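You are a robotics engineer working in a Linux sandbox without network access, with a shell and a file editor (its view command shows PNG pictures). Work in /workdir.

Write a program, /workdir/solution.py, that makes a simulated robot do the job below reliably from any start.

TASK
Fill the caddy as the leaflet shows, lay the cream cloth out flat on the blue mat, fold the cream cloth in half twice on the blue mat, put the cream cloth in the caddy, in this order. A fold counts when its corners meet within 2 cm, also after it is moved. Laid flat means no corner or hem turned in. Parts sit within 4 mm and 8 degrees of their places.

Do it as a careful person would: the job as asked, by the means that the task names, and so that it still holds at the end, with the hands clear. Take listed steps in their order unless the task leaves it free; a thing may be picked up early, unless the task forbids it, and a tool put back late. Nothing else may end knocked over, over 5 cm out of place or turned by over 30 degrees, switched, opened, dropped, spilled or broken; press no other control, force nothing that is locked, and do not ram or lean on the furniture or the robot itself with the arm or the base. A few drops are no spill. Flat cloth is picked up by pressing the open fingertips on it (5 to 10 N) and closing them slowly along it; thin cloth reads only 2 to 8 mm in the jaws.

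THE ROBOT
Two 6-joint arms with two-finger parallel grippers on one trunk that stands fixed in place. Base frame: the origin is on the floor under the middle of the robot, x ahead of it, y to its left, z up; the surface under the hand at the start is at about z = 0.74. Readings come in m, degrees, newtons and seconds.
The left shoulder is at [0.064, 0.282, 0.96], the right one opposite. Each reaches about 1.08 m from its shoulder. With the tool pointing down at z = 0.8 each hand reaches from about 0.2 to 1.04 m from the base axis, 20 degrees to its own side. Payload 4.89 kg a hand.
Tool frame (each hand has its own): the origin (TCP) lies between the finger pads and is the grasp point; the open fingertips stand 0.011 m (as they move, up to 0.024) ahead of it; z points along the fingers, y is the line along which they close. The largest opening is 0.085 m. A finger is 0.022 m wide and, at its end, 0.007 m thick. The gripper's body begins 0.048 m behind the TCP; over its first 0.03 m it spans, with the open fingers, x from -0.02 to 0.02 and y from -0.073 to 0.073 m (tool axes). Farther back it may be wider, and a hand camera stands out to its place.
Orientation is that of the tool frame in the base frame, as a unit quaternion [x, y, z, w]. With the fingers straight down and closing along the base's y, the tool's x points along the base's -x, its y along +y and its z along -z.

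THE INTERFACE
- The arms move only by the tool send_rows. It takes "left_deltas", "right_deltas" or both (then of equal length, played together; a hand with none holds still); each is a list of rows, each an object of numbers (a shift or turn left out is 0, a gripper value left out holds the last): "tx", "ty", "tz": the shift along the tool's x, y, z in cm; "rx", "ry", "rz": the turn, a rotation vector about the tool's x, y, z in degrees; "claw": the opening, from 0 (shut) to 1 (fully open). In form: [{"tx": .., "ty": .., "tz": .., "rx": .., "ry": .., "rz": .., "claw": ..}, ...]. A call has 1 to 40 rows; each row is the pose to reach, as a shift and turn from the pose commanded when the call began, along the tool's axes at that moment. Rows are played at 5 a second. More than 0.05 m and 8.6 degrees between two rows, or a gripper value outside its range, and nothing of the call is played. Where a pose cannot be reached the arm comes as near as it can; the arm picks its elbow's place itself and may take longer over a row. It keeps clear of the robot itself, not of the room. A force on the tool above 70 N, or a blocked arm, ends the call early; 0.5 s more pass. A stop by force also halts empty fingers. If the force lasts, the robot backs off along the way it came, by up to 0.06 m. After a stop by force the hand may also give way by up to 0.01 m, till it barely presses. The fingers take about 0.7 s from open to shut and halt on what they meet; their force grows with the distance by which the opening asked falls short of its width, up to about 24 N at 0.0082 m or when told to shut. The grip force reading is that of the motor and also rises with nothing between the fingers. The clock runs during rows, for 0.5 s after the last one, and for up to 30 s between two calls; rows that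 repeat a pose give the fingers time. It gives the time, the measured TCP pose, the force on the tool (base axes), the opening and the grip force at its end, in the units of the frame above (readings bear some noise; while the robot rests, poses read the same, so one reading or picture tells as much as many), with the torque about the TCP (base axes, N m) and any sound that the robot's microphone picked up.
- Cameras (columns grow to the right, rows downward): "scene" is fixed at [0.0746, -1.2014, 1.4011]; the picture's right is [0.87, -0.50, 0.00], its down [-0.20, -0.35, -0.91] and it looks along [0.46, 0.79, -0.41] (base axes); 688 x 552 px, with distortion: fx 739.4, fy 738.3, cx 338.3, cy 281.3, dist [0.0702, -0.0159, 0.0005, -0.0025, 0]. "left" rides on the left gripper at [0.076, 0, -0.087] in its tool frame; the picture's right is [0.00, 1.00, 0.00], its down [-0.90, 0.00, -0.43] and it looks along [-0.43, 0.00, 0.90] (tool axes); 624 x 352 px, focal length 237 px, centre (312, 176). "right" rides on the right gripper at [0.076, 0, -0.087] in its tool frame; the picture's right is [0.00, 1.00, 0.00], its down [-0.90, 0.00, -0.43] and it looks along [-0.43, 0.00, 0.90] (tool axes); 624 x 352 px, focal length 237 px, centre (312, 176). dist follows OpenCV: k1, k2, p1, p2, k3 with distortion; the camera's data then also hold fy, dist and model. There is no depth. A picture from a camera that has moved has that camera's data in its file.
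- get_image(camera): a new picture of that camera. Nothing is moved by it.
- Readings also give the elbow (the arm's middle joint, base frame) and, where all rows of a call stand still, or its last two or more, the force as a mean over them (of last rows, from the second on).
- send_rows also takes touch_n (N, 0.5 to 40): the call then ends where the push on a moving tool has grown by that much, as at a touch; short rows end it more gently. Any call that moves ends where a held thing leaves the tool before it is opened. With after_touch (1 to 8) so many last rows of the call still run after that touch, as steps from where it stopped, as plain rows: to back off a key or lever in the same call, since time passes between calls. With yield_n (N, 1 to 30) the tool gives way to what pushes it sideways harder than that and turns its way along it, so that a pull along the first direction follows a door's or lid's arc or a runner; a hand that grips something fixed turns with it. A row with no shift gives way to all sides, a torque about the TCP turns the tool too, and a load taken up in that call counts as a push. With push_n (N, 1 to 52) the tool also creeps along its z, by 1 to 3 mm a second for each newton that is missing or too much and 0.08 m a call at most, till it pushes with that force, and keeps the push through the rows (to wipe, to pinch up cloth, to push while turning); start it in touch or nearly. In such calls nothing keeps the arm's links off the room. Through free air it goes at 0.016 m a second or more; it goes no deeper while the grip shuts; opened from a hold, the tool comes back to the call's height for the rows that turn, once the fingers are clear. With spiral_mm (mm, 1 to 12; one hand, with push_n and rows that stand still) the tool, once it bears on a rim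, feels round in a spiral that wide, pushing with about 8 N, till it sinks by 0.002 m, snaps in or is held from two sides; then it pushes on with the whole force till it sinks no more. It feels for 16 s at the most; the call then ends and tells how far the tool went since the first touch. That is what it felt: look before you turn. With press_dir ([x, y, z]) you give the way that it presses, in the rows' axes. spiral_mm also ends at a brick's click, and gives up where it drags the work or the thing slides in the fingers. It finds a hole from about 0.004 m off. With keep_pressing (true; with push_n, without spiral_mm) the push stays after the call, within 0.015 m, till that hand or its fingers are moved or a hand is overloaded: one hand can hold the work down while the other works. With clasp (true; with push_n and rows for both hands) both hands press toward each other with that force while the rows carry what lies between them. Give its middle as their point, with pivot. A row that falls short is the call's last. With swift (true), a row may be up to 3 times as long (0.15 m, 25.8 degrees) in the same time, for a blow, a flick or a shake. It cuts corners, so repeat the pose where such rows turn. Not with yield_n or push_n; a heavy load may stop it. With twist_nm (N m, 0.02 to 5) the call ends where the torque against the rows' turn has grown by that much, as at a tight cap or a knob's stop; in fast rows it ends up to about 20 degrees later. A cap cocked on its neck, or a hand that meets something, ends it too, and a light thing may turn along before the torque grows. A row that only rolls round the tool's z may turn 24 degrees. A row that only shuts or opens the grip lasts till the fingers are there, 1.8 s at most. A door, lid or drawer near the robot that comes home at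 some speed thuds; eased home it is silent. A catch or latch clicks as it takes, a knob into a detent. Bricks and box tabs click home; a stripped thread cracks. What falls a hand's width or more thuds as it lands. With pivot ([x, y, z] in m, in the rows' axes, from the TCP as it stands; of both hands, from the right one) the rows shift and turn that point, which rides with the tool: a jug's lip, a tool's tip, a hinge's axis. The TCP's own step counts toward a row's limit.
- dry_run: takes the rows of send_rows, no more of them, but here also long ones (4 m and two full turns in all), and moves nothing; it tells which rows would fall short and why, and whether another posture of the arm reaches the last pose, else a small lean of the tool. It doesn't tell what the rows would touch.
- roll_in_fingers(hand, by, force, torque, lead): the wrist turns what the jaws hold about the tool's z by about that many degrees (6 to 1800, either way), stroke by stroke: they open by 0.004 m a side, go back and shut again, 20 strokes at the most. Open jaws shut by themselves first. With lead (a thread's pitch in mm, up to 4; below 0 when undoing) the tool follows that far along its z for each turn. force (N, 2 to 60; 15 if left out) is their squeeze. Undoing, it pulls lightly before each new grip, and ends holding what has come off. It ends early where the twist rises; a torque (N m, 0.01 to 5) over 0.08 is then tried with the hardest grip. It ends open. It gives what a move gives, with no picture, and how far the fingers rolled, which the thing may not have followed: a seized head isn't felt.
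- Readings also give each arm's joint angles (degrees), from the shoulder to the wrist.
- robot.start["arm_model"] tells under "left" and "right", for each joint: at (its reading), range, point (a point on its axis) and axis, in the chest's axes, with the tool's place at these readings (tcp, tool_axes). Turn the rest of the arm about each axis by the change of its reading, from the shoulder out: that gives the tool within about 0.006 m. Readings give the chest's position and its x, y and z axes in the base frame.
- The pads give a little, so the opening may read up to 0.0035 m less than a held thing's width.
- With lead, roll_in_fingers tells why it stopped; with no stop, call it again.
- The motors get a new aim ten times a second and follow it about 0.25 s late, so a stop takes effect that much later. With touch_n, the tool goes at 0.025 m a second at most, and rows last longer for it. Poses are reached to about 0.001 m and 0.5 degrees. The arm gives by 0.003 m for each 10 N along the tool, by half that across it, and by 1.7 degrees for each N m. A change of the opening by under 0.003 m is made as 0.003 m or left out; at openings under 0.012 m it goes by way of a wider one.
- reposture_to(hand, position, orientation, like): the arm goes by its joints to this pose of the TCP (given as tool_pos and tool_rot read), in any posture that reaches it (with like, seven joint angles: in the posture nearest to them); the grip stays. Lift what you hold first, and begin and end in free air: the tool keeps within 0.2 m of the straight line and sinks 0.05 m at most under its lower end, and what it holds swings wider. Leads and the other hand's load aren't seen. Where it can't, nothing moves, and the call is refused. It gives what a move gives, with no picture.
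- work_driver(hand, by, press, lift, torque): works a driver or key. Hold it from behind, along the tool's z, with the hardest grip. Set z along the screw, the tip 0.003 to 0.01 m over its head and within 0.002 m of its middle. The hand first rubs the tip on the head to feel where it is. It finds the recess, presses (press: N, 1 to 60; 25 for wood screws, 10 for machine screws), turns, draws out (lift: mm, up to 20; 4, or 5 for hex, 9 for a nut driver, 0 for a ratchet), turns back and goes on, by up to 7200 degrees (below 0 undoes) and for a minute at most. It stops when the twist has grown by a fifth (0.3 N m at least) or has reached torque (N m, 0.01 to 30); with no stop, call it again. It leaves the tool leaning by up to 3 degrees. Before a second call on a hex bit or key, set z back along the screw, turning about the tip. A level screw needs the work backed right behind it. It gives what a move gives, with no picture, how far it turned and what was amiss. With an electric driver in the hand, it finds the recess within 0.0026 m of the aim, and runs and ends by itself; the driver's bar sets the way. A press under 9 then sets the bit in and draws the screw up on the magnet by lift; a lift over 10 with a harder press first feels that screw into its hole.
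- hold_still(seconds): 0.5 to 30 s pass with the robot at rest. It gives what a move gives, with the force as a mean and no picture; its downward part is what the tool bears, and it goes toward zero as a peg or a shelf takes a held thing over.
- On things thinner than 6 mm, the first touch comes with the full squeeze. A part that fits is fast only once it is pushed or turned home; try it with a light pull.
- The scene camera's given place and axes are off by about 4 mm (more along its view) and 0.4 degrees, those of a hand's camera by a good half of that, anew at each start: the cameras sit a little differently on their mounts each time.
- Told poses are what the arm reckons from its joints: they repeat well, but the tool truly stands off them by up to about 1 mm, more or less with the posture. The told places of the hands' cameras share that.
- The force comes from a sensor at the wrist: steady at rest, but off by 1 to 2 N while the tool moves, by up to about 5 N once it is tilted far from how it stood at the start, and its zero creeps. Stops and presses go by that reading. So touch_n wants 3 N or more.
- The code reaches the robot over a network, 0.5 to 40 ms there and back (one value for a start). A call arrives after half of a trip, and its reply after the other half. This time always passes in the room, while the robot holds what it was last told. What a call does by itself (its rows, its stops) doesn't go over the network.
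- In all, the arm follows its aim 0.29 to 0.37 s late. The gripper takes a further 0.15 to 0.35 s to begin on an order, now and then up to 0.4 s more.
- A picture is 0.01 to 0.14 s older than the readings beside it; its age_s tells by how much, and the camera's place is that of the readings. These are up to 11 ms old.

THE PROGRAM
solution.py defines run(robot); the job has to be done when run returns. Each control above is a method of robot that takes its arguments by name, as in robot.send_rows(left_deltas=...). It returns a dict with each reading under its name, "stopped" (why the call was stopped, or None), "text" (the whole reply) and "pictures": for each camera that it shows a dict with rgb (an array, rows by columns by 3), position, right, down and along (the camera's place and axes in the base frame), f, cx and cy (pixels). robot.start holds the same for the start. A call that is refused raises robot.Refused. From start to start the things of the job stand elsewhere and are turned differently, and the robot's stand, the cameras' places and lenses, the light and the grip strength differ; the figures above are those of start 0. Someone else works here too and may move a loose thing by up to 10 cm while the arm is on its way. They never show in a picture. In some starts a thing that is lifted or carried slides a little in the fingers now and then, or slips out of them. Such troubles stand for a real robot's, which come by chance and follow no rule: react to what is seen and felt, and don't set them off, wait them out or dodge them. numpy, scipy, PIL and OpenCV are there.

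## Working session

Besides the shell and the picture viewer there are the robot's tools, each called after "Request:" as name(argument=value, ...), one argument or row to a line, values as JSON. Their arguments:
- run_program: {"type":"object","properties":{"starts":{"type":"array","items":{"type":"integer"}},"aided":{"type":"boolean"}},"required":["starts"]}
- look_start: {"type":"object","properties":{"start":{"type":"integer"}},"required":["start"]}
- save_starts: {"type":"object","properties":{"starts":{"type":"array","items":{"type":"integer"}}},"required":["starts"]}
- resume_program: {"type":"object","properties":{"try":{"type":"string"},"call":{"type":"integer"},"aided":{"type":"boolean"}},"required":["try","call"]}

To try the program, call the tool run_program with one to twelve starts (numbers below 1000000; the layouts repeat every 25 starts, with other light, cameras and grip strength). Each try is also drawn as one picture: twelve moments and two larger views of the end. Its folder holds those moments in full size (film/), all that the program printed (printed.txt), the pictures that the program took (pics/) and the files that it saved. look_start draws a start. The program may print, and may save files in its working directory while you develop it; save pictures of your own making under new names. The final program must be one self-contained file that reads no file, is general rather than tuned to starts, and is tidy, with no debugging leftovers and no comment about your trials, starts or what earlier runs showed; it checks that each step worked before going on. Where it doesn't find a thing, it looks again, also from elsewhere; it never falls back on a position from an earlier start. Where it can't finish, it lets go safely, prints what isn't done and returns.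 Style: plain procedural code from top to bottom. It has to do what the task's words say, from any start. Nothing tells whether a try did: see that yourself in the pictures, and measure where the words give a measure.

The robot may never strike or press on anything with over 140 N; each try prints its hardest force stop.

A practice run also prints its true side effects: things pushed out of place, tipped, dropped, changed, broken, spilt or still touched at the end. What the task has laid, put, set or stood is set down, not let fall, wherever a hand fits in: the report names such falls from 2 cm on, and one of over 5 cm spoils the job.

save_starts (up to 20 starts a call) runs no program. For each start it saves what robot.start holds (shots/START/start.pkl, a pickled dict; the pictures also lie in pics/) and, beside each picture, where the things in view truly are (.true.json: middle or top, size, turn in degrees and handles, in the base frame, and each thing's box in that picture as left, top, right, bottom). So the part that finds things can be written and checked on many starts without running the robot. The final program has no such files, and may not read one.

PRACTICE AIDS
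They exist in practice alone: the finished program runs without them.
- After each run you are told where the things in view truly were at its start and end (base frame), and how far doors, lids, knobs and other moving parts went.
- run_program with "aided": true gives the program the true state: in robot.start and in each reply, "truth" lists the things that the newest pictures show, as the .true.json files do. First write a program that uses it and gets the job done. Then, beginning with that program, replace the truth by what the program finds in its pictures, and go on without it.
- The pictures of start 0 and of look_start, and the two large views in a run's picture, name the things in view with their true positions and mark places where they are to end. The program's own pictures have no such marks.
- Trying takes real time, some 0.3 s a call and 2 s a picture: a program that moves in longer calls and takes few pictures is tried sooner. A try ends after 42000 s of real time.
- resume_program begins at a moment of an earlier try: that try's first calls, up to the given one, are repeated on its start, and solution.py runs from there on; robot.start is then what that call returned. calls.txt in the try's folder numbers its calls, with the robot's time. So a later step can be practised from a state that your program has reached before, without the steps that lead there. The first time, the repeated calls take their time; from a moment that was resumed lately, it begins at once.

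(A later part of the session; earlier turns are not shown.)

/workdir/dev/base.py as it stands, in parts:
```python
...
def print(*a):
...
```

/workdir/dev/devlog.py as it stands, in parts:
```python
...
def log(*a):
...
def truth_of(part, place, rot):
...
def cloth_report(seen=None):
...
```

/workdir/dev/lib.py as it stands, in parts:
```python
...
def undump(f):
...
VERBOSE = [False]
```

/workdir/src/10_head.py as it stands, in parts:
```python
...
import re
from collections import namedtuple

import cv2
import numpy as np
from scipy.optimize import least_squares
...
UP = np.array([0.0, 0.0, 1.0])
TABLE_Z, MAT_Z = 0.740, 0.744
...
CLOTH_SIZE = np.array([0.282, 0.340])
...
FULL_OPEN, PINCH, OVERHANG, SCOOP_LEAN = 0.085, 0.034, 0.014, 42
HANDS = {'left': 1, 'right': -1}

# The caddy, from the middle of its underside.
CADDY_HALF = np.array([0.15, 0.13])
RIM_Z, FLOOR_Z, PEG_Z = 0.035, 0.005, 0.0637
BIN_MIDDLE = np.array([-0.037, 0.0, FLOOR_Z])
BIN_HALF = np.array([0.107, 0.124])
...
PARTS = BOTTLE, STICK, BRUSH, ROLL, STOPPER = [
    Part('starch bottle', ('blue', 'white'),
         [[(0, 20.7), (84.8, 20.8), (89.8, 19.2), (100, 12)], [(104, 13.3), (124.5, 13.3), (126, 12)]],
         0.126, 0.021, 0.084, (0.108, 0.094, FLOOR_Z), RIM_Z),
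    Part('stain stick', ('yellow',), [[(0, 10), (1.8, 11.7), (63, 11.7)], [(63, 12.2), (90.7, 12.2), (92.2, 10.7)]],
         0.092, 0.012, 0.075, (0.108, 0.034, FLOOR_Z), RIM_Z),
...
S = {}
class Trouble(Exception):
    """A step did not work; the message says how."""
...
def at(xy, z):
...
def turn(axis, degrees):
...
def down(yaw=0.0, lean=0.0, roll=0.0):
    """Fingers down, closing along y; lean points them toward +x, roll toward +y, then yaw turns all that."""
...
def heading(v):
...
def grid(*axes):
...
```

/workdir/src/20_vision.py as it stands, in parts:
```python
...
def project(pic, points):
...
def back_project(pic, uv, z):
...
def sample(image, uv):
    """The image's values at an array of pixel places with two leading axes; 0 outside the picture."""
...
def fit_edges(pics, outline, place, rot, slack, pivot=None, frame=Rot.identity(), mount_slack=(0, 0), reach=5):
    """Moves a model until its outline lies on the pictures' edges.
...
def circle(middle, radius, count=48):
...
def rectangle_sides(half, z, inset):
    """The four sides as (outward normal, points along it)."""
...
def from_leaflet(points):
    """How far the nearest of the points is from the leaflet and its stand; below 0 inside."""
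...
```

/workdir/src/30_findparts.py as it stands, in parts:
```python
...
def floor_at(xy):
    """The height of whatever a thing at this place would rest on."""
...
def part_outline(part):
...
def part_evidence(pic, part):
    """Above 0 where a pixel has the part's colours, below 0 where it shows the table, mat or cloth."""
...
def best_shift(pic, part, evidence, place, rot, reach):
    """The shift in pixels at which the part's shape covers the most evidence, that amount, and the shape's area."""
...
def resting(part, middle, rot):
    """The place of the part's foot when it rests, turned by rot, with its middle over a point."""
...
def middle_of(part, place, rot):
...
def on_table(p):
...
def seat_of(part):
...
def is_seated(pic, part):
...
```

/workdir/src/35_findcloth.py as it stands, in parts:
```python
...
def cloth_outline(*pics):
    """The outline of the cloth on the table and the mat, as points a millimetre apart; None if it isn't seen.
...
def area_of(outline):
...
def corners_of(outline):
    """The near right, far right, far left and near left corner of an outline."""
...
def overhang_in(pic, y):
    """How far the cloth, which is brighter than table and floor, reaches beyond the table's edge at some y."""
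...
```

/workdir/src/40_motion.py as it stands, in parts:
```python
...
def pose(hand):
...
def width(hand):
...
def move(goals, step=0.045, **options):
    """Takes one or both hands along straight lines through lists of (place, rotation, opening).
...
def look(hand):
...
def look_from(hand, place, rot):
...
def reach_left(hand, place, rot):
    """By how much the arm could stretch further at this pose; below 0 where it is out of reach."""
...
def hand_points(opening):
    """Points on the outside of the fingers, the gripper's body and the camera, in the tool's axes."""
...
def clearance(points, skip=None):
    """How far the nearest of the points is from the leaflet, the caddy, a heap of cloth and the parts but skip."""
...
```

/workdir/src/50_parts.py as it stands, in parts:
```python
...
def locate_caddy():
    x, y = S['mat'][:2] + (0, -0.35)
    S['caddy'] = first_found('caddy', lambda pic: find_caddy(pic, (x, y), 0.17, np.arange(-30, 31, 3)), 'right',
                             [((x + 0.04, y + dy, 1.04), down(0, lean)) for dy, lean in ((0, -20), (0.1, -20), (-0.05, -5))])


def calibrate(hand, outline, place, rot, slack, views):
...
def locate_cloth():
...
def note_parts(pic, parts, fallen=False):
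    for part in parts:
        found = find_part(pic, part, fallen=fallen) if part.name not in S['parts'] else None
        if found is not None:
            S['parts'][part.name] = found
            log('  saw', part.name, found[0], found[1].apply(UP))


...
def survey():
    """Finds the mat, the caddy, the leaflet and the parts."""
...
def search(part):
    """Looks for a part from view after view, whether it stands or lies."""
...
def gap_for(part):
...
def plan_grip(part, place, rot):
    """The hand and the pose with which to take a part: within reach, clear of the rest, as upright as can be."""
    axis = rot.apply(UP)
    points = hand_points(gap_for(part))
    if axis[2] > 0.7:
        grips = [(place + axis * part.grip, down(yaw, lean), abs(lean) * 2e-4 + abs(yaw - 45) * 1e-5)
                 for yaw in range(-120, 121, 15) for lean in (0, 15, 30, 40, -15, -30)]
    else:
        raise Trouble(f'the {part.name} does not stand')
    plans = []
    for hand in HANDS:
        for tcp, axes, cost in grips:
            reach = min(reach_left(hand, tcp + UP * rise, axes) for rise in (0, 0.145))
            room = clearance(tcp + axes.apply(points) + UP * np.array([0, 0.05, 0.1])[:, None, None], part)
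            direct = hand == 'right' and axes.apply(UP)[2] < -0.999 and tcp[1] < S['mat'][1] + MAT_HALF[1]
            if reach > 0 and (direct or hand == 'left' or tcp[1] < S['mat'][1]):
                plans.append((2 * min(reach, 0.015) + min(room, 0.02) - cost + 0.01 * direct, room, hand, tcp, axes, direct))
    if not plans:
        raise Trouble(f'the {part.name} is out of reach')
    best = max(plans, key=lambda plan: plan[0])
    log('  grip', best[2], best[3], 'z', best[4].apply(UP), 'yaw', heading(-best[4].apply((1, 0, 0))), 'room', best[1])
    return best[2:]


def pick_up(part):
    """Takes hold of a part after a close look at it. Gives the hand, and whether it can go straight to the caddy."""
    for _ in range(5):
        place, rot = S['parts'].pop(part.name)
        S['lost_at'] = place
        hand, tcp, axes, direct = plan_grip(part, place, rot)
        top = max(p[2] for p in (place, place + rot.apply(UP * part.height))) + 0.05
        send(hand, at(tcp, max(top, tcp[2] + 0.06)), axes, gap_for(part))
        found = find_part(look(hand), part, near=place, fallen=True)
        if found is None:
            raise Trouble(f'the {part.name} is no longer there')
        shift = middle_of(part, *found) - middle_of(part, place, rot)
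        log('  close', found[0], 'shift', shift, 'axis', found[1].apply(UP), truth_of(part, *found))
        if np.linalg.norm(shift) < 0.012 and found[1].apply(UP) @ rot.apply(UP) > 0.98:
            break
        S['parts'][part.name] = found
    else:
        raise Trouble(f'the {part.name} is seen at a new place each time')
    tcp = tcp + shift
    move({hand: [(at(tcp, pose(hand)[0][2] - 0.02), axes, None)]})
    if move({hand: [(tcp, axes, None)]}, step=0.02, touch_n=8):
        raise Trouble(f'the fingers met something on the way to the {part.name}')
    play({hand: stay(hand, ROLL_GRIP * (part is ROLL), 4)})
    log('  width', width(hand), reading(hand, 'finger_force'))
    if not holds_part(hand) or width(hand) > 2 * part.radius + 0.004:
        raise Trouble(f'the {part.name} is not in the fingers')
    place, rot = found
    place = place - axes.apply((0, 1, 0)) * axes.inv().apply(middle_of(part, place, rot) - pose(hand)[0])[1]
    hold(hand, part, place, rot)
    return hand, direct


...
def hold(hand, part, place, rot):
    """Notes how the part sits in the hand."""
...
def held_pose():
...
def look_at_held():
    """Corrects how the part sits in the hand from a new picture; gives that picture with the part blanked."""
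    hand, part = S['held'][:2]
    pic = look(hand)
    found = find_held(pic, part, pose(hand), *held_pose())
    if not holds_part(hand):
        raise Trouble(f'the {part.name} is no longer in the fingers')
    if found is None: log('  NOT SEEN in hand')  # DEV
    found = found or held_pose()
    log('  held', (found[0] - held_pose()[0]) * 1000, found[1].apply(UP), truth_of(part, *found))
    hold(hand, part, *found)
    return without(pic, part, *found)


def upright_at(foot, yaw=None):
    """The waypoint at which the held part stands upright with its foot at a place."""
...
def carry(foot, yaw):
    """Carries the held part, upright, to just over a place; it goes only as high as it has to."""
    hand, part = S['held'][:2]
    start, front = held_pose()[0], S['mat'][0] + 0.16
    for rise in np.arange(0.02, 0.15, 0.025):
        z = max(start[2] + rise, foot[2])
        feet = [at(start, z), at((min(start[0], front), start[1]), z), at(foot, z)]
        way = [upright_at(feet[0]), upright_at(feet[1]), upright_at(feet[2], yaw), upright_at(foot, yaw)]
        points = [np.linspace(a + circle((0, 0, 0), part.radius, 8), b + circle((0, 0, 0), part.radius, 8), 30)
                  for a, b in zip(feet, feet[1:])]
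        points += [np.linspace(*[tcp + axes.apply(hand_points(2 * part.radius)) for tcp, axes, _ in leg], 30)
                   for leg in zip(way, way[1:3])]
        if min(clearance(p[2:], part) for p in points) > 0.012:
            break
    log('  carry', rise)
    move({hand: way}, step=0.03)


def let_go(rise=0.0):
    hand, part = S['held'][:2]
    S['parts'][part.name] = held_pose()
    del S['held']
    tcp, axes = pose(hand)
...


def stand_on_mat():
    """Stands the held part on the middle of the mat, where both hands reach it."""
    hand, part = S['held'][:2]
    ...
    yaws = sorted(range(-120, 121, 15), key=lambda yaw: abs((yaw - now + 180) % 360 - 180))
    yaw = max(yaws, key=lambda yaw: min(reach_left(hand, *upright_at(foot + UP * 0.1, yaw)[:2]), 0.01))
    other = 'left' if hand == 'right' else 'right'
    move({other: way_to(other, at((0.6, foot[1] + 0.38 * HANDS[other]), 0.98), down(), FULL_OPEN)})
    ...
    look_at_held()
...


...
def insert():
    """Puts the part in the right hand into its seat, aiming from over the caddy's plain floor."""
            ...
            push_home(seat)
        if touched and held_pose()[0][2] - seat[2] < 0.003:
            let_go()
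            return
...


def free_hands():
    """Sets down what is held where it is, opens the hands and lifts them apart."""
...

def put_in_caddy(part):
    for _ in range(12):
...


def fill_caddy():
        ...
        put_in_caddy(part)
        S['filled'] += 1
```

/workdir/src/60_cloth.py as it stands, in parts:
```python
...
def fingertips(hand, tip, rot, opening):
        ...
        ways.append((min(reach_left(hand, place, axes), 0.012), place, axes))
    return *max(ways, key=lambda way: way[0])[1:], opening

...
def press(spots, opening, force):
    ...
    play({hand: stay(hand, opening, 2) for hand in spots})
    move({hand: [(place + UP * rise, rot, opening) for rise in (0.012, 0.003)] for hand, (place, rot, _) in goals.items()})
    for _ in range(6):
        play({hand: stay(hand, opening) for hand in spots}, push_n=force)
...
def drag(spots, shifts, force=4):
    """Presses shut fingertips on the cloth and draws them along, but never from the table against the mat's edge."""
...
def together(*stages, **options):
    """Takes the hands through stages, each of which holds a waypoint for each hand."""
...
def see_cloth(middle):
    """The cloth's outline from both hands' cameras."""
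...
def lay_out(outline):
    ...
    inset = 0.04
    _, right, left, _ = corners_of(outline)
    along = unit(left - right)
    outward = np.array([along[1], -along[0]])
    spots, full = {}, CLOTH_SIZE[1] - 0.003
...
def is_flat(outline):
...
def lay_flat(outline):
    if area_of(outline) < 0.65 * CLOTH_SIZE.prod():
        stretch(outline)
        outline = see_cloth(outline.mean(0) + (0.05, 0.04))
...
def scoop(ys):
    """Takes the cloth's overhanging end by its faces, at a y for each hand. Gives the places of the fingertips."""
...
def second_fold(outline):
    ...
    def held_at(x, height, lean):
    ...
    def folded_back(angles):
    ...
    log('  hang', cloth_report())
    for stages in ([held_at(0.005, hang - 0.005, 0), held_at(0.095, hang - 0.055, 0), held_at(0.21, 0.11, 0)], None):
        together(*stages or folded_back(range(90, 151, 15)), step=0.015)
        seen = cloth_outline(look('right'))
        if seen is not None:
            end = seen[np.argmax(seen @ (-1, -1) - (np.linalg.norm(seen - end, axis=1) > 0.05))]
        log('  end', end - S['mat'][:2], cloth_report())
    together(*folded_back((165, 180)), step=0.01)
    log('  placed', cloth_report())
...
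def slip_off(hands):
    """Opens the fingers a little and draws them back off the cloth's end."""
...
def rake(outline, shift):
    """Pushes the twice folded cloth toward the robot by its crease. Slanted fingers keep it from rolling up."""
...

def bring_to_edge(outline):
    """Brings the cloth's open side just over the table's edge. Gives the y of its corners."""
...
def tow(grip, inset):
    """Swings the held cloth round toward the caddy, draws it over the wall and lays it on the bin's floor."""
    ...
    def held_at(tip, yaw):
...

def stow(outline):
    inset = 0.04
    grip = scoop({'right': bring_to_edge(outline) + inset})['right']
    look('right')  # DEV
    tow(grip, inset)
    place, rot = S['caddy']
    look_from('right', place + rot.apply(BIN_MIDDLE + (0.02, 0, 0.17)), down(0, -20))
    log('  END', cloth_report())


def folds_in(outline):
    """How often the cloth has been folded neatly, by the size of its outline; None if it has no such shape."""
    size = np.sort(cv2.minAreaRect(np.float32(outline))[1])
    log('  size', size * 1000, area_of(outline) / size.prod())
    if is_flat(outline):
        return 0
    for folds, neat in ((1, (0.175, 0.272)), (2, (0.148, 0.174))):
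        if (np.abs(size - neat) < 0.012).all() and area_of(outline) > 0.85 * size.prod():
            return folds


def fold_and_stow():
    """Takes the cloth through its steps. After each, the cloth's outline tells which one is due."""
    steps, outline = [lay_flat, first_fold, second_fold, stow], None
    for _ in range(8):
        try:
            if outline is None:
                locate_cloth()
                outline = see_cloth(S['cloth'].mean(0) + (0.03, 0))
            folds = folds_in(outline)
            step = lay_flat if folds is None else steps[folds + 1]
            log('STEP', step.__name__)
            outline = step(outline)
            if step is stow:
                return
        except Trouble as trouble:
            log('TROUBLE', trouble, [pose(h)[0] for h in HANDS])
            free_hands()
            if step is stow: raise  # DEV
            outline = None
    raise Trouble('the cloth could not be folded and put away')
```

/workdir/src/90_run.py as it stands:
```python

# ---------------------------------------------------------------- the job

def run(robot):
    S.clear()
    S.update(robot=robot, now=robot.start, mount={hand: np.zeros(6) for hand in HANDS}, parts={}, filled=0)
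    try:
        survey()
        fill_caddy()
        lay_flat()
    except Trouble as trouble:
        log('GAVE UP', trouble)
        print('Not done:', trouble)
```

View /workdir/view/a.png

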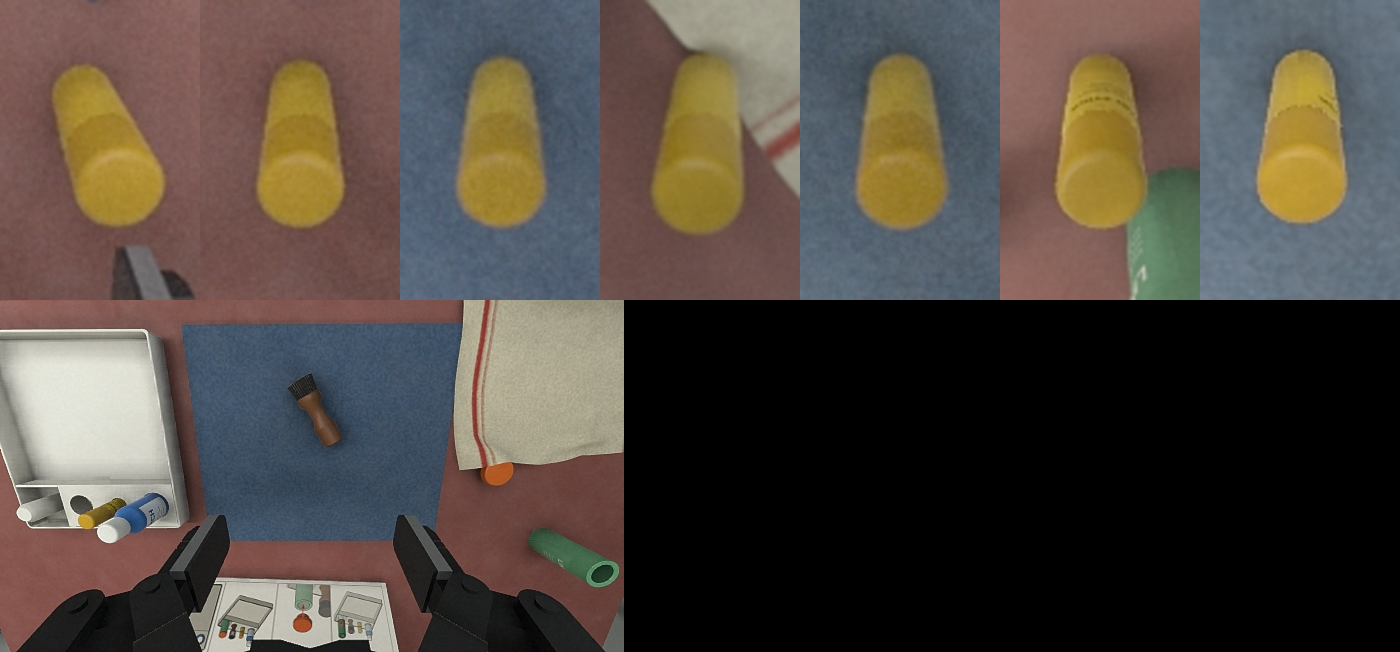

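```bash
cd /workdir; cp -r src dev/src_ctx12; python3 - <<'E'
import re
def sub(f, a, b, n=1):
    s=open('src/'+f).read(); assert s.count(a)>=1, (f,a[:60]); assert n!=1 or s.count(a)==1,(f,a[:60],s.count(a)); open('src/'+f,'w').write(s.replace(a,b))
def func(f, name, new):
    s=open('src/'+f).read()
    m=re.search(r'^def '+name+r'\(.*?(?=\n\n\n|\Z)', s, re.S|re.M); assert m,name
    open('src/'+f,'w').write(s[:m.start()]+new.strip('\n')+('\n' if m.end()==len(s) else '')+s[m.end():])

func('30_findparts.py','find_part','''
def colour_spots(pic, part):
    """The places at which the picture shows patches of a part's main colour, the largest first."""
    own = cv2.morphologyEx(np.uint8(pic['maps'][part.colours[0]] * pic['clear'] > 0.5), cv2.MORPH_OPEN, np.ones((3, 3)))
    _, _, stats, centres = cv2.connectedComponentsWithStats(own)
    return [back_project(pic, centres[k], TABLE_Z + part.height / 3)
            for k in 1 + np.argsort(-stats[1:, 4]) if stats[k, 4] > 20]


def right_way_round(pic, part, place, rot):
    """Whether a lying part's ends have the hues they should: its top is the redder one, but for the brush's."""
    heights = part.height * np.array([np.linspace(0.08, 0.2, 5), np.linspace(0.8, 0.92, 5)])
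    uv = project(pic, place + heights[..., None] * rot.apply(UP))
    foot, top = np.median(sample(np.float32(pic['tint'][..., 0]), uv), 1)
    return part is ROLL or (top > foot) != (part is BRUSH)


def find_part(pic, part, near=None, span=0.15, fallen=False):
    """The place of the part's foot and its rotation, or None. With fallen, it may also lie."""
    evidence = part_evidence(pic, part)
    spots = [p for p in colour_spots(pic, part)
             if (np.linalg.norm((p - near)[:2]) < span if near is not None else on_table(p))]
    postures = [[Rot.identity()]]
    if fallen and part is not STOPPER:
        postures.append([turn('z', yaw) * turn('y', 90) for yaw in range(0, 360, 15)])
    fits = []
    for rots in postures:
        guesses = []
        for spot, rot in product(spots[:3], rots):
            middle = spot
            for reach in (30, 8, 3):
                place = resting(part, middle, rot)
                shift, score, area = best_shift(pic, part, evidence, place, rot, reach)
                middle = middle_of(part, place, rot)
                middle = back_project(pic, project(pic, middle) + shift, middle[2])
            place = resting(part, middle, rot)
            if score / area > 0.3 and from_leaflet(middle[None]) > 0 and (
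                    stands(rot) or right_way_round(pic, part, place, rot)):
                guesses.append((score, place, rot))
        if guesses:
            score, place, rot = max(guesses, key=itemgetter(0))
            place, rot, _, share = fit_edges([pic], part_outline(part), place, rot, (0.003, 0.003, 0.0003, 0.3, 0.3, 8),
                                             pivot=middle_of(part, place, rot), reach=3)
            log('   fit', part.name, score, share, rot.apply(UP))
            if share > 0.3:
                fits.append((score * share * (1.0 if stands(rot) else 0.9), place, rot))
    return max(fits, key=itemgetter(0))[1:] if fits else None


def stands(rot):
    return rot.apply(UP)[2] > 0.7


def under_cloth(pic, place):
    """Whether the cloth lies on the head of the stopper at this place."""
    head = np.array([circle(place + UP * STOPPER.height, radius) for radius in (0.012, 0.017, 0.021)])
    return (sample(pic['maps']['cloth'], project(pic, head)) > 0.5).mean() > 0.02
''')
sub('10_head.py','from collections import namedtuple\n','from collections import namedtuple\nfrom itertools import product\nfrom operator import itemgetter\n')

sub('50_parts.py','''    if axis[2] > 0.7:
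''','''    if stands(rot):
''')
sub('50_parts.py','''        raise Trouble(f'the {part.name} does not stand')
''','''        tcp = place + axis * min(part.grip, part.height - 0.02)
        tcp[2] = max(tcp[2], floor_at(tcp) + 0.026)
        grips = [(tcp, down(heading(-sign * axis), sign * lean), (40 - lean) * 5e-4 + sign * 1e-3)
                 for sign in (-1, 1) for lean in (40, 25) if abs(heading(-sign * axis)) < 130]
''')
sub('50_parts.py',"best = max(plans, key=lambda plan: plan[0])","best = max(plans, key=itemgetter(0))")
sub('50_parts.py','''        found = find_part(look(hand), part, near=place, fallen=True)
        if found is None:
            raise Trouble(f'the {part.name} is no longer there')
''','''        pic = look(hand)
        found = find_part(pic, part, near=place, fallen=True)
        if found is None:
            raise Trouble(f'the {part.name} is no longer there')
        if part is STOPPER and under_cloth(pic, found[0]):
            uncover(0)
            raise Trouble('the cloth lay on the stopper')
''')
sub('50_parts.py','''    place, rot = found
    place = place - axes.apply((0, 1, 0)) * axes.inv().apply(middle_of(part, place, rot) - pose(hand)[0])[1]
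    hold(hand, part, place, rot)
''','''    middle, axis, closing = middle_of(part, *found), found[1].apply(UP), axes.apply((0, 1, 0))
    middle -= closing * (closing @ (middle - pose(hand)[0]))
    rot = Rot.align_vectors([axis - closing * (closing @ axis)], [axis])[0] * found[1]
    hold(hand, part, middle - rot.apply(UP * part.height / 2), rot)
''')
sub('50_parts.py','''    log('  carry', rise)
''','''    log('  carry', rise)
    if not stands(held_pose()[1]):
        way.insert(0, (pose(hand)[0] + UP * 0.055, None, None))
''')
sub('50_parts.py','''    yaw = max(yaws, key=lambda yaw: min(reach_left(hand, *upright_at(foot + UP * 0.1, yaw)[:2]), 0.01))
''','''
    def merit(yaw):
        tcp, axes, _ = upright_at(foot, yaw)
        return (min(reach_left(hand, tcp + UP * 0.1, axes), 0.01)
                + min(clearance(tcp + axes.apply(hand_points(gap_for(part))), part), 0.03))

    yaw = max(yaws, key=merit)
''')
sub('50_parts.py','def let_go(rise=0.0):','def let_go():')
sub('50_parts.py','''        if touched and held_pose()[0][2] - seat[2] < 0.003:
''','''        if touched and held_pose()[0][2] - seat[2] < 0.003 + 0.4 * (mouth - seat[2]):
''')
func('50_parts.py','put_in_caddy','''
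def uncover(sweep):
    """Draws the cloth off the stopper, the only part low enough to lie under it; along y by sweep if none of it shows."""
    locate_cloth()
    low, high = S['cloth'].min(0), S['cloth'].max(0)
    start, shift = (low + high) / 2, np.array([0, sweep])
    for x, y, _ in colour_spots(look('left'), STOPPER)[:1]:
        if np.linalg.norm(S['cloth'] - (x, y), axis=1).min() < 0.03:
            way = np.array([(-1, 0), (0, 1), (0, -1)])[np.argmin([high[0] - x, y - low[1], high[1] - y])]
            start, shift = (x, y) + 0.09 * way, 0.045 * way
    log('  uncover', start, shift, cloth_report())
    drag({'left': (start, down())}, {'left': shift})
    S['lost_at'] = at(start - shift, TABLE_Z)
    locate_cloth()
    log('  uncovered', cloth_report())


def put_in_caddy(part):
    sweeps = iter((-0.07, -0.07, 0.14, 0.07, 0.07))
    for _ in range(12):
        try:
            if part.name not in S['parts'] and not search(part):
                if part is STOPPER:
                    uncover(next(sweeps, 0))
                raise Trouble(f'the {part.name} was not found')
            hand, direct = pick_up(part)
            if not direct:
                stand_on_mat()
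                continue
            insert()
            move({'right': [(pose('right')[0] + (0, -0.02, 0.02), None, FULL_OPEN)]})
            if is_seated(look('right'), part):
                S['parts'][part.name] = seat_of(part), Rot.identity()
                log('  in', truth_of(part, seat_of(part), Rot.identity()))
                return
            del S['parts'][part.name]
        except Trouble as trouble:
            print('Trying again:', trouble)
            log('TROUBLE', trouble, [pose(h)[0] for h in HANDS])
            free_hands()
            S['robot'].get_image(camera='scene')  # DEV
            S['troubles'] = S.get('troubles', 0) + 1  # DEV
            if S['troubles'] > 4: raise  # DEV
    raise Trouble(f'the {part.name} could not be put in')
''')
sub('50_parts.py','''        S['filled'] += 1''','''        S['filled'] += 1
    S['done'] = 1''')
sub('40_motion.py','''((0, -20), (0.1, -20), (-0.05, -5))])
''','''((0, -20), (0.1, -20), (-0.05, -5))])
    S['parts'].update({part.name: (seat_of(part), Rot.identity()) for part in PARTS[:S['filled']]})
''')

# cloth
sub('60_cloth.py','''    move({hand: [(place + UP * rise, rot, opening) for rise in (0.012, 0.003)] for hand, (place, rot, _) in goals.items()})
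''','''    together({hand: (place + UP * 0.035, rot, opening) for hand, (place, rot, _) in goals.items()})
    together({hand: (place + UP * 0.003, rot, opening) for hand, (place, rot, _) in goals.items()}, step=0.005, touch_n=7)
''')
sub('60_cloth.py',"return *max(ways, key=lambda way: way[0])[1:], opening","return *max(ways, key=itemgetter(0))[1:], opening")
sub('60_cloth.py','''    if area_of(outline) < 0.65 * CLOTH_SIZE.prod():
''','''    _, right, left, _ = corners_of(outline)
    if area_of(outline) < 0.65 * CLOTH_SIZE.prod() or np.linalg.norm(left - right) < CLOTH_SIZE[1] - 0.045:
''')
sub('60_cloth.py','''    for stages in ([held_at(0.005, hang - 0.005, 0), held_at(0.095, hang - 0.055, 0), held_at(0.21, 0.11, 0)], None):
        together(*stages or folded_back(range(90, 151, 15)), step=0.015)
        seen = cloth_outline(look('right'))
        if seen is not None:
            end = seen[np.argmax(seen @ (-1, -1) - (np.linalg.norm(seen - end, axis=1) > 0.05))]
        log('  end', end - S['mat'][:2], cloth_report())
''','''    together(held_at(0.005, hang - 0.005, 0), held_at(0.095, hang - 0.055, 0), held_at(0.21, 0.11, 0), step=0.015)
    end = end + (0.012, 0)
    together(*folded_back(range(90, 151, 15)), step=0.015)
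    seen = cloth_outline(look('right'))
    if seen is not None:
        end = seen[np.argmax(seen @ (-1, -1) - (np.linalg.norm(seen - end, axis=1) > 0.05))]
    log('  end', end - S['mat'][:2], cloth_report())
''')
func('60_cloth.py','bring_to_edge','''
def bring_to_edge(outline, least):
    """Sees to it that the cloth's open side reaches beyond the table's edge by some length. Gives its outline."""
    for _ in range(4):
        pic = look_from('right', np.array([S['edge'] + 0.01, corners_of(outline)[0, 1] + 0.04, 0.9]), down(90, -20))
        outline = cloth_outline(pic)
        if outline is None:
            break
        overhang = np.mean([overhang_in(pic, corners_of(outline)[0, 1] + y) for y in (0.02, 0.075)])
        log('  overhang', [overhang_in(pic, corners_of(outline)[0, 1] + y) for y in (0.02, 0.075)], cloth_report())
        if overhang > least:
            return outline
        rake(outline, least + 0.002 - overhang)
    raise Trouble("the cloth does not slide to the table's edge")
''')
func('60_cloth.py','stow','''
def stow(outline):
    """Takes all four layers of the folded cloth near its corners and lays it in the caddy's bin."""
    inset, gap = 0.04, corners_of(outline)[0, 0] - S['edge']
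    locate_caddy()
    log('  caddy', truth_of(None, *S['caddy']))
    if gap > 0.01:
        rake(outline, gap + OVERHANG)
    for least in (0.0095, 0.015, 0.018):
        outline = bring_to_edge(outline, least)
        grip = scoop({'right': corners_of(outline)[0, 1] + inset})['right']
        look('right')  # DEV
        if width('right') > 0.0024:
            break
        slip_off(['right'])
    else:
        raise Trouble("the cloth's layers are not all in the fingers")
    tow(grip, inset)
    place, rot = S['caddy']
    pic = look_from('right', place + rot.apply(BIN_MIDDLE + (0.02, 0, 0.17)), down(0, -20))
    log('  END', cloth_report(), [is_seated(pic, part) for part in PARTS])
    if not lies_in_bin(pic):
        raise Trouble('the cloth is not in the bin')
''')
func('60_cloth.py','folds_in','''
def folds_in(outline):
    """How often the cloth has been folded, by the size of its outline; None if it is neither flat nor neatly folded."""
    size = np.sort(cv2.minAreaRect(np.float32(outline))[1])
    log('  size', size * 1000, area_of(outline) / size.prod())
    if is_flat(outline):
        return 0
    for folds, neat in ((1, (0.178, 0.272)), (2, (0.147, 0.176))):
        if (np.abs(size - neat) < 0.028).all() and area_of(outline) > 0.82 * size.prod():
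            return folds
''')
func('60_cloth.py','fold_and_stow','''
def fold_and_stow():
    """Takes the cloth through its steps. After each, the cloth's outline tells which one is due."""
    steps, outline = [lay_flat, first_fold, second_fold, stow], None
    for _ in range(10):
        try:
            if outline is None:
                locate_cloth()
                outline = see_cloth(S['cloth'].mean(0) + (0.03, 0))
            folds = folds_in(outline)
            due = 0 if folds is None or folds > S['done'] - 1 else folds + 1
            S['done'] = 1 + due
            log('STEP', steps[due].__name__)
            S['steps'] = S.get('steps', 0) + 1  # DEV
            if S['steps'] > 6: return  # DEV
            outline = steps[due](outline)
            if steps[due] is stow:
                S['done'] += 1
                return
        except Trouble as trouble:
            print('Trying again:', trouble)
            log('TROUBLE', trouble, [pose(h)[0] for h in HANDS])
            free_hands()
            outline = None
    raise Trouble('the cloth could not be folded and put away')
''')
s=open('src/35_findcloth.py').read().rstrip('\n')+'''


def lies_in_bin(pic):
    """Whether the cloth covers as much of the bin's floor as it should, and none of the walls."""
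    place, rot = S['caddy']
    floor = BIN_MIDDLE + grid(*[np.linspace(-half, half, 30) for half in BIN_HALF - 0.008], [0])[:, :, 0]
    walls = np.array([run + normal * 0.008 for normal, run in rectangle_sides(CADDY_HALF, RIM_Z, 0.015)])
    inside, outside = (np.mean(sample(pic['maps']['cloth'] * pic['clear'], project(pic, place + points @ rot.as_matrix().T)) > 0.5)
                       for points in (floor, walls))
    log('  in bin', inside, outside)
    return inside > 0.2 and outside < 0.1
'''
open('src/35_findcloth.py','w').write(s)
open('src/90_run.py','w').write('''

# ---------------------------------------------------------------- the job

def run(robot):
    S.clear()
    S.update(robot=robot, now=robot.start, mount={hand: np.zeros(6) for hand in HANDS}, parts={}, filled=0, done=0)
    try:
        survey()
        fill_caddy()
        fold_and_stow()
    except Exception as trouble:
        import traceback; log('GAVE UP', traceback.format_exc())  # DEV
        print('Stopped:', trouble)
    try:
        free_hands()
    except Trouble as trouble:
        print('The hands could not be lifted clear:', trouble)
    left = [f'put the {part.name} in the caddy' for part in PARTS[S['filled']:]] + STEPS[max(S['done'] - 1, 0):]
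    print('Not done: ' + '; '.join(left) if left else 'Done.')
''')
sub('10_head.py',"HANDS = {'left': 1, 'right': -1}\n","HANDS = {'left': 1, 'right': -1}\nSTEPS = ['lay the cloth flat', 'fold it once', 'fold it again', 'put it in the caddy']\n")
E
python3 dev/build.py dev; cat > dev/t50.py <<'E'
exec(open('/workdir/dev/lib.py').read())
VERBOSE[0]=True
hand,p=undump('runs/037_start6/d026_search.pkl')
r=find_part(p,BRUSH,fallen=True); print(r[0],r[1].apply(UP)); print(plan_grip(BRUSH,*r)[:2])
print(colour_spots(p,STOPPER)); print(find_part(p,STOPPER))
VERBOSE[0]=False
import time
for f in sorted(glob.glob('runs/037_start*/d0*pick_up.pkl'))[:200:3]:
    hand,p=undump(f)
    part=PARTS[S['filled']]
    t=time.time(); r=find_part(p,part,near=S['lost_at'],fallen=True)
    if r is None or not stands(r[1]) or (part is STOPPER and under_cloth(p,r[0])): print(f,part.name,r)
print(time.time()-t)
E
python3 dev/t50.py
```

```text
1586 lines
 159.8    fit clothes brush 515.2 0.7264 [-0.866  -0.5     0.0004]
[ 0.7684 -0.0374  0.7643] [-0.866  -0.5     0.0004]
 159.8   grip left [ 0.6948 -0.0799  0.77  ] z [ 0.5567  0.3214 -0.766 ] yaw 30 room 0.1304
('left', array([ 0.6948, -0.0799,  0.77  ]))
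[array([0.8239, 0.2437, 0.7483]), array([ 1.1419, -0.0927,  0.7483])]
 159.8    fit stopper 449.1 0.7069 [-0.0002  0.0002  1.    ]
(array([0.8165, 0.2336, 0.74  ]), Rotation.from_matrix(array([[ 0.9993, -0.038 , -0.0002],
                            [ 0.038 ,  0.9993,  0.0002],
                            [ 0.0001, -0.0002,  1.    ]])))
0.22829103469848633Traceback (most recent call last):
  File "<stdin>", line 163, in <module>
  File "<stdin>", line 3, in sub
AssertionError: ('40_motion.py', '((0, -20), (0.1, -20), (-0.05, -5))])\n')
```

```bash
cd /workdir; cat > dev/ed.py <<'E'
import re
def sub(f, a, b, n=1):
    s=open('/workdir/src/'+f).read(); assert s.count(a)>=1, (f,a[:60]); assert n!=1 or s.count(a)==1,(f,a[:60],s.count(a)); open('/workdir/src/'+f,'w').write(s.replace(a,b))
def func(f, name, new):
    s=open('/workdir/src/'+f).read()
    m=re.search(r'^def '+name+r'\(.*?(?=\n\n\n|\Z)', s, re.S|re.M); assert m,name
    open('/workdir/src/'+f,'w').write(s[:m.start()]+new.strip('\n')+('\n' if m.end()==len(s) else '')+s[m.end():])
E
grep -n "^def locate_caddy" src/*.py; python3 - <<'E'
exec(open('/workdir/dev/ed.py').read())
sub('50_parts.py','''((0, -20), (0.1, -20), (-0.05, -5))])
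''','''((0, -20), (0.1, -20), (-0.05, -5))])
    S['parts'].update({part.name: (seat_of(part), Rot.identity()) for part in PARTS[:S['filled']]})
''')
sub('60_cloth.py','''    move({hand: [(place + UP * rise, rot, opening) for rise in (0.012, 0.003)] for hand, (place, rot, _) in goals.items()})
''','''    together({hand: (place + UP * 0.035, rot, opening) for hand, (place, rot, _) in goals.items()})
    together({hand: (place + UP * 0.003, rot, opening) for hand, (place, rot, _) in goals.items()}, step=0.005, touch_n=7)
''')
sub('60_cloth.py',"return *max(ways, key=lambda way: way[0])[1:], opening","return *max(ways, key=itemgetter(0))[1:], opening")
sub('60_cloth.py','''    if area_of(outline) < 0.65 * CLOTH_SIZE.prod():
''','''    _, right, left, _ = corners_of(outline)
    if area_of(outline) < 0.65 * CLOTH_SIZE.prod() or np.linalg.norm(left - right) < CLOTH_SIZE[1] - 0.045:
''')
sub('60_cloth.py','''    for stages in ([held_at(0.005, hang - 0.005, 0), held_at(0.095, hang - 0.055, 0), held_at(0.21, 0.11, 0)], None):
        together(*stages or folded_back(range(90, 151, 15)), step=0.015)
        seen = cloth_outline(look('right'))
        if seen is not None:
            end = seen[np.argmax(seen @ (-1, -1) - (np.linalg.norm(seen - end, axis=1) > 0.05))]
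        log('  end', end - S['mat'][:2], cloth_report())
''','''    together(held_at(0.005, hang - 0.005, 0), held_at(0.095, hang - 0.055, 0), held_at(0.21, 0.11, 0), step=0.015)
    end = end + (0.012, 0)
    together(*folded_back(range(90, 151, 15)), step=0.015)
    seen = cloth_outline(look('right'))
    if seen is not None:
        end = seen[np.argmax(seen @ (-1, -1) - (np.linalg.norm(seen - end, axis=1) > 0.05))]
    log('  end', end - S['mat'][:2], cloth_report())
''')
func('60_cloth.py','bring_to_edge','''
def bring_to_edge(outline, least):
    """Sees to it that the cloth's open side reaches beyond the table's edge by some length. Gives its outline."""
    for _ in range(4):
        pic = look_from('right', np.array([S['edge'] + 0.01, corners_of(outline)[0, 1] + 0.04, 0.9]), down(90, -20))
        outline = cloth_outline(pic)
        if outline is None:
            break
        overhang = np.mean([overhang_in(pic, corners_of(outline)[0, 1] + y) for y in (0.02, 0.075)])
        log('  overhang', [overhang_in(pic, corners_of(outline)[0, 1] + y) for y in (0.02, 0.075)], cloth_report())
        if overhang > least:
            return outline
        rake(outline, least + 0.002 - overhang)
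    raise Trouble("the cloth does not slide to the table's edge")
''')
func('60_cloth.py','stow','''
def stow(outline):
    """Takes all four layers of the folded cloth near its corners and lays it in the caddy's bin."""
    inset, gap = 0.04, corners_of(outline)[0, 0] - S['edge']
    locate_caddy()
    log('  caddy', truth_of(None, *S['caddy']))
    if gap > 0.01:
        rake(outline, gap + OVERHANG)
    for least in (0.0095, 0.015, 0.018):
        outline = bring_to_edge(outline, least)
        grip = scoop({'right': corners_of(outline)[0, 1] + inset})['right']
        look('right')  # DEV
        if width('right') > 0.0024:
            break
        slip_off(['right'])
    else:
        raise Trouble("the cloth's layers are not all in the fingers")
    tow(grip, inset)
    place, rot = S['caddy']
    pic = look_from('right', place + rot.apply(BIN_MIDDLE + (0.02, 0, 0.17)), down(0, -20))
    log('  END', cloth_report(), [is_seated(pic, part) for part in PARTS])
    if not lies_in_bin(pic):
        raise Trouble('the cloth is not in the bin')
''')
func('60_cloth.py','folds_in','''
def folds_in(outline):
    """How often the cloth has been folded, by the size of its outline; None if it is neither flat nor neatly folded."""
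    size = np.sort(cv2.minAreaRect(np.float32(outline))[1])
    log('  size', size * 1000, area_of(outline) / size.prod())
    if is_flat(outline):
        return 0
    for folds, neat in ((1, (0.178, 0.272)), (2, (0.147, 0.176))):
        if (np.abs(size - neat) < 0.028).all() and area_of(outline) > 0.82 * size.prod():
            return folds
''')
func('60_cloth.py','fold_and_stow','''
def fold_and_stow():
    """Takes the cloth through its steps. After each, the cloth's outline tells which one is due."""
    steps, outline = [lay_flat, first_fold, second_fold, stow], None
    for _ in range(10):
        try:
            if outline is None:
                locate_cloth()
                outline = see_cloth(S['cloth'].mean(0) + (0.03, 0))
            folds = folds_in(outline)
            S['done'] = 0 if folds is None or folds > S['done'] else folds + 1
            step = steps[S['done']]
            log('STEP', step.__name__)
            S['steps'] = S.get('steps', 0) + 1  # DEV
            if S['steps'] > 6: return  # DEV
            outline = step(outline)
            if step is stow:
                S['done'] += 1
                return
        except Trouble as trouble:
            print('Trying again:', trouble)
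            log('TROUBLE', trouble, [pose(h)[0] for h in HANDS])
            free_hands()
            outline = None
    raise Trouble('the cloth could not be folded and put away')
''')
sub('50_parts.py',"\n    S['done'] = 1","")
s=open('src/35_findcloth.py').read().rstrip('\n')+'''


def lies_in_bin(pic):
    """Whether the cloth covers as much of the bin's floor as it should, and none of the walls."""
    place, rot = S['caddy']
    floor = BIN_MIDDLE + grid(*[np.linspace(-half, half, 30) for half in BIN_HALF - 0.008], [0])[:, :, 0]
    walls = np.array([run + normal * 0.008 for normal, run in rectangle_sides(CADDY_HALF, RIM_Z, 0.015)])
    inside, outside = (np.mean(sample(pic['maps']['cloth'] * pic['clear'], project(pic, place + points @ rot.as_matrix().T)) > 0.5)
                       for points in (floor, walls))
    log('  in bin', inside, outside)
    return inside > 0.2 and outside < 0.1
'''
open('src/35_findcloth.py','w').write(s)
open('src/90_run.py','w').write('''

# ---------------------------------------------------------------- the job

def run(robot):
    S.clear()
    S.update(robot=robot, now=robot.start, mount={hand: np.zeros(6) for hand in HANDS}, parts={}, filled=0, done=0)
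    try:
        survey()
        fill_caddy()
        fold_and_stow()
    except Exception as trouble:
        import traceback; log('GAVE UP', traceback.format_exc())  # DEV
        print('Stopped:', trouble)
    try:
        free_hands()
    except Trouble as trouble:
        print('The hands could not be lifted clear:', trouble)
    left = [f'put the {part.name} in the caddy' for part in PARTS[S['filled']:]] + CLOTH_STEPS[S['done']:]
    print('Not done: ' + '; '.join(left) if left else 'Done.')
''')
sub('10_head.py',"HANDS = {'left': 1, 'right': -1}\n","HANDS = {'left': 1, 'right': -1}\nCLOTH_STEPS = ['lay the cloth flat', 'fold it once', 'fold it again', 'put it in the caddy']\n")
E
python3 dev/build.py dev; python3 - <<'E'
exec(open('/workdir/dev/lib.py').read())
VERBOSE[0]=True
for f in sorted(glob.glob('runs/070_start*/d0*_stow.pkl')):
    hand,p=undump(f)
    if pose('right')[0][2]>0.85: print(f, lies_in_bin(p))
E
```

```text
src/50_parts.py:14:def locate_caddy():
1623 lines
 193.2   in bin 0.5156 0
runs/070_start20/d027_stow.pkl True
 180.0   in bin 0.5 0
runs/070_start22/d025_stow.pkl True
 178.4   in bin 0.4644 0
runs/070_start29/d025_stow.pkl True
 181.9   in bin 0.4644 0
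runs/070_start34/d025_stow.pkl True
 197.4   in bin 0.4511 0
runs/070_start4/d027_stow.pkl True
 179.4   in bin 0.46 0
runs/070_start47/d025_stow.pkl True
 175.0   in bin 0.4744 0
runs/070_start54/d025_stow.pkl True
 181.1   in bin 0.4656 0
runs/070_start59/d025_stow.pkl True
 210.4   in bin 0.4489 0
runs/070_start9/d029_stow.pkl True
```

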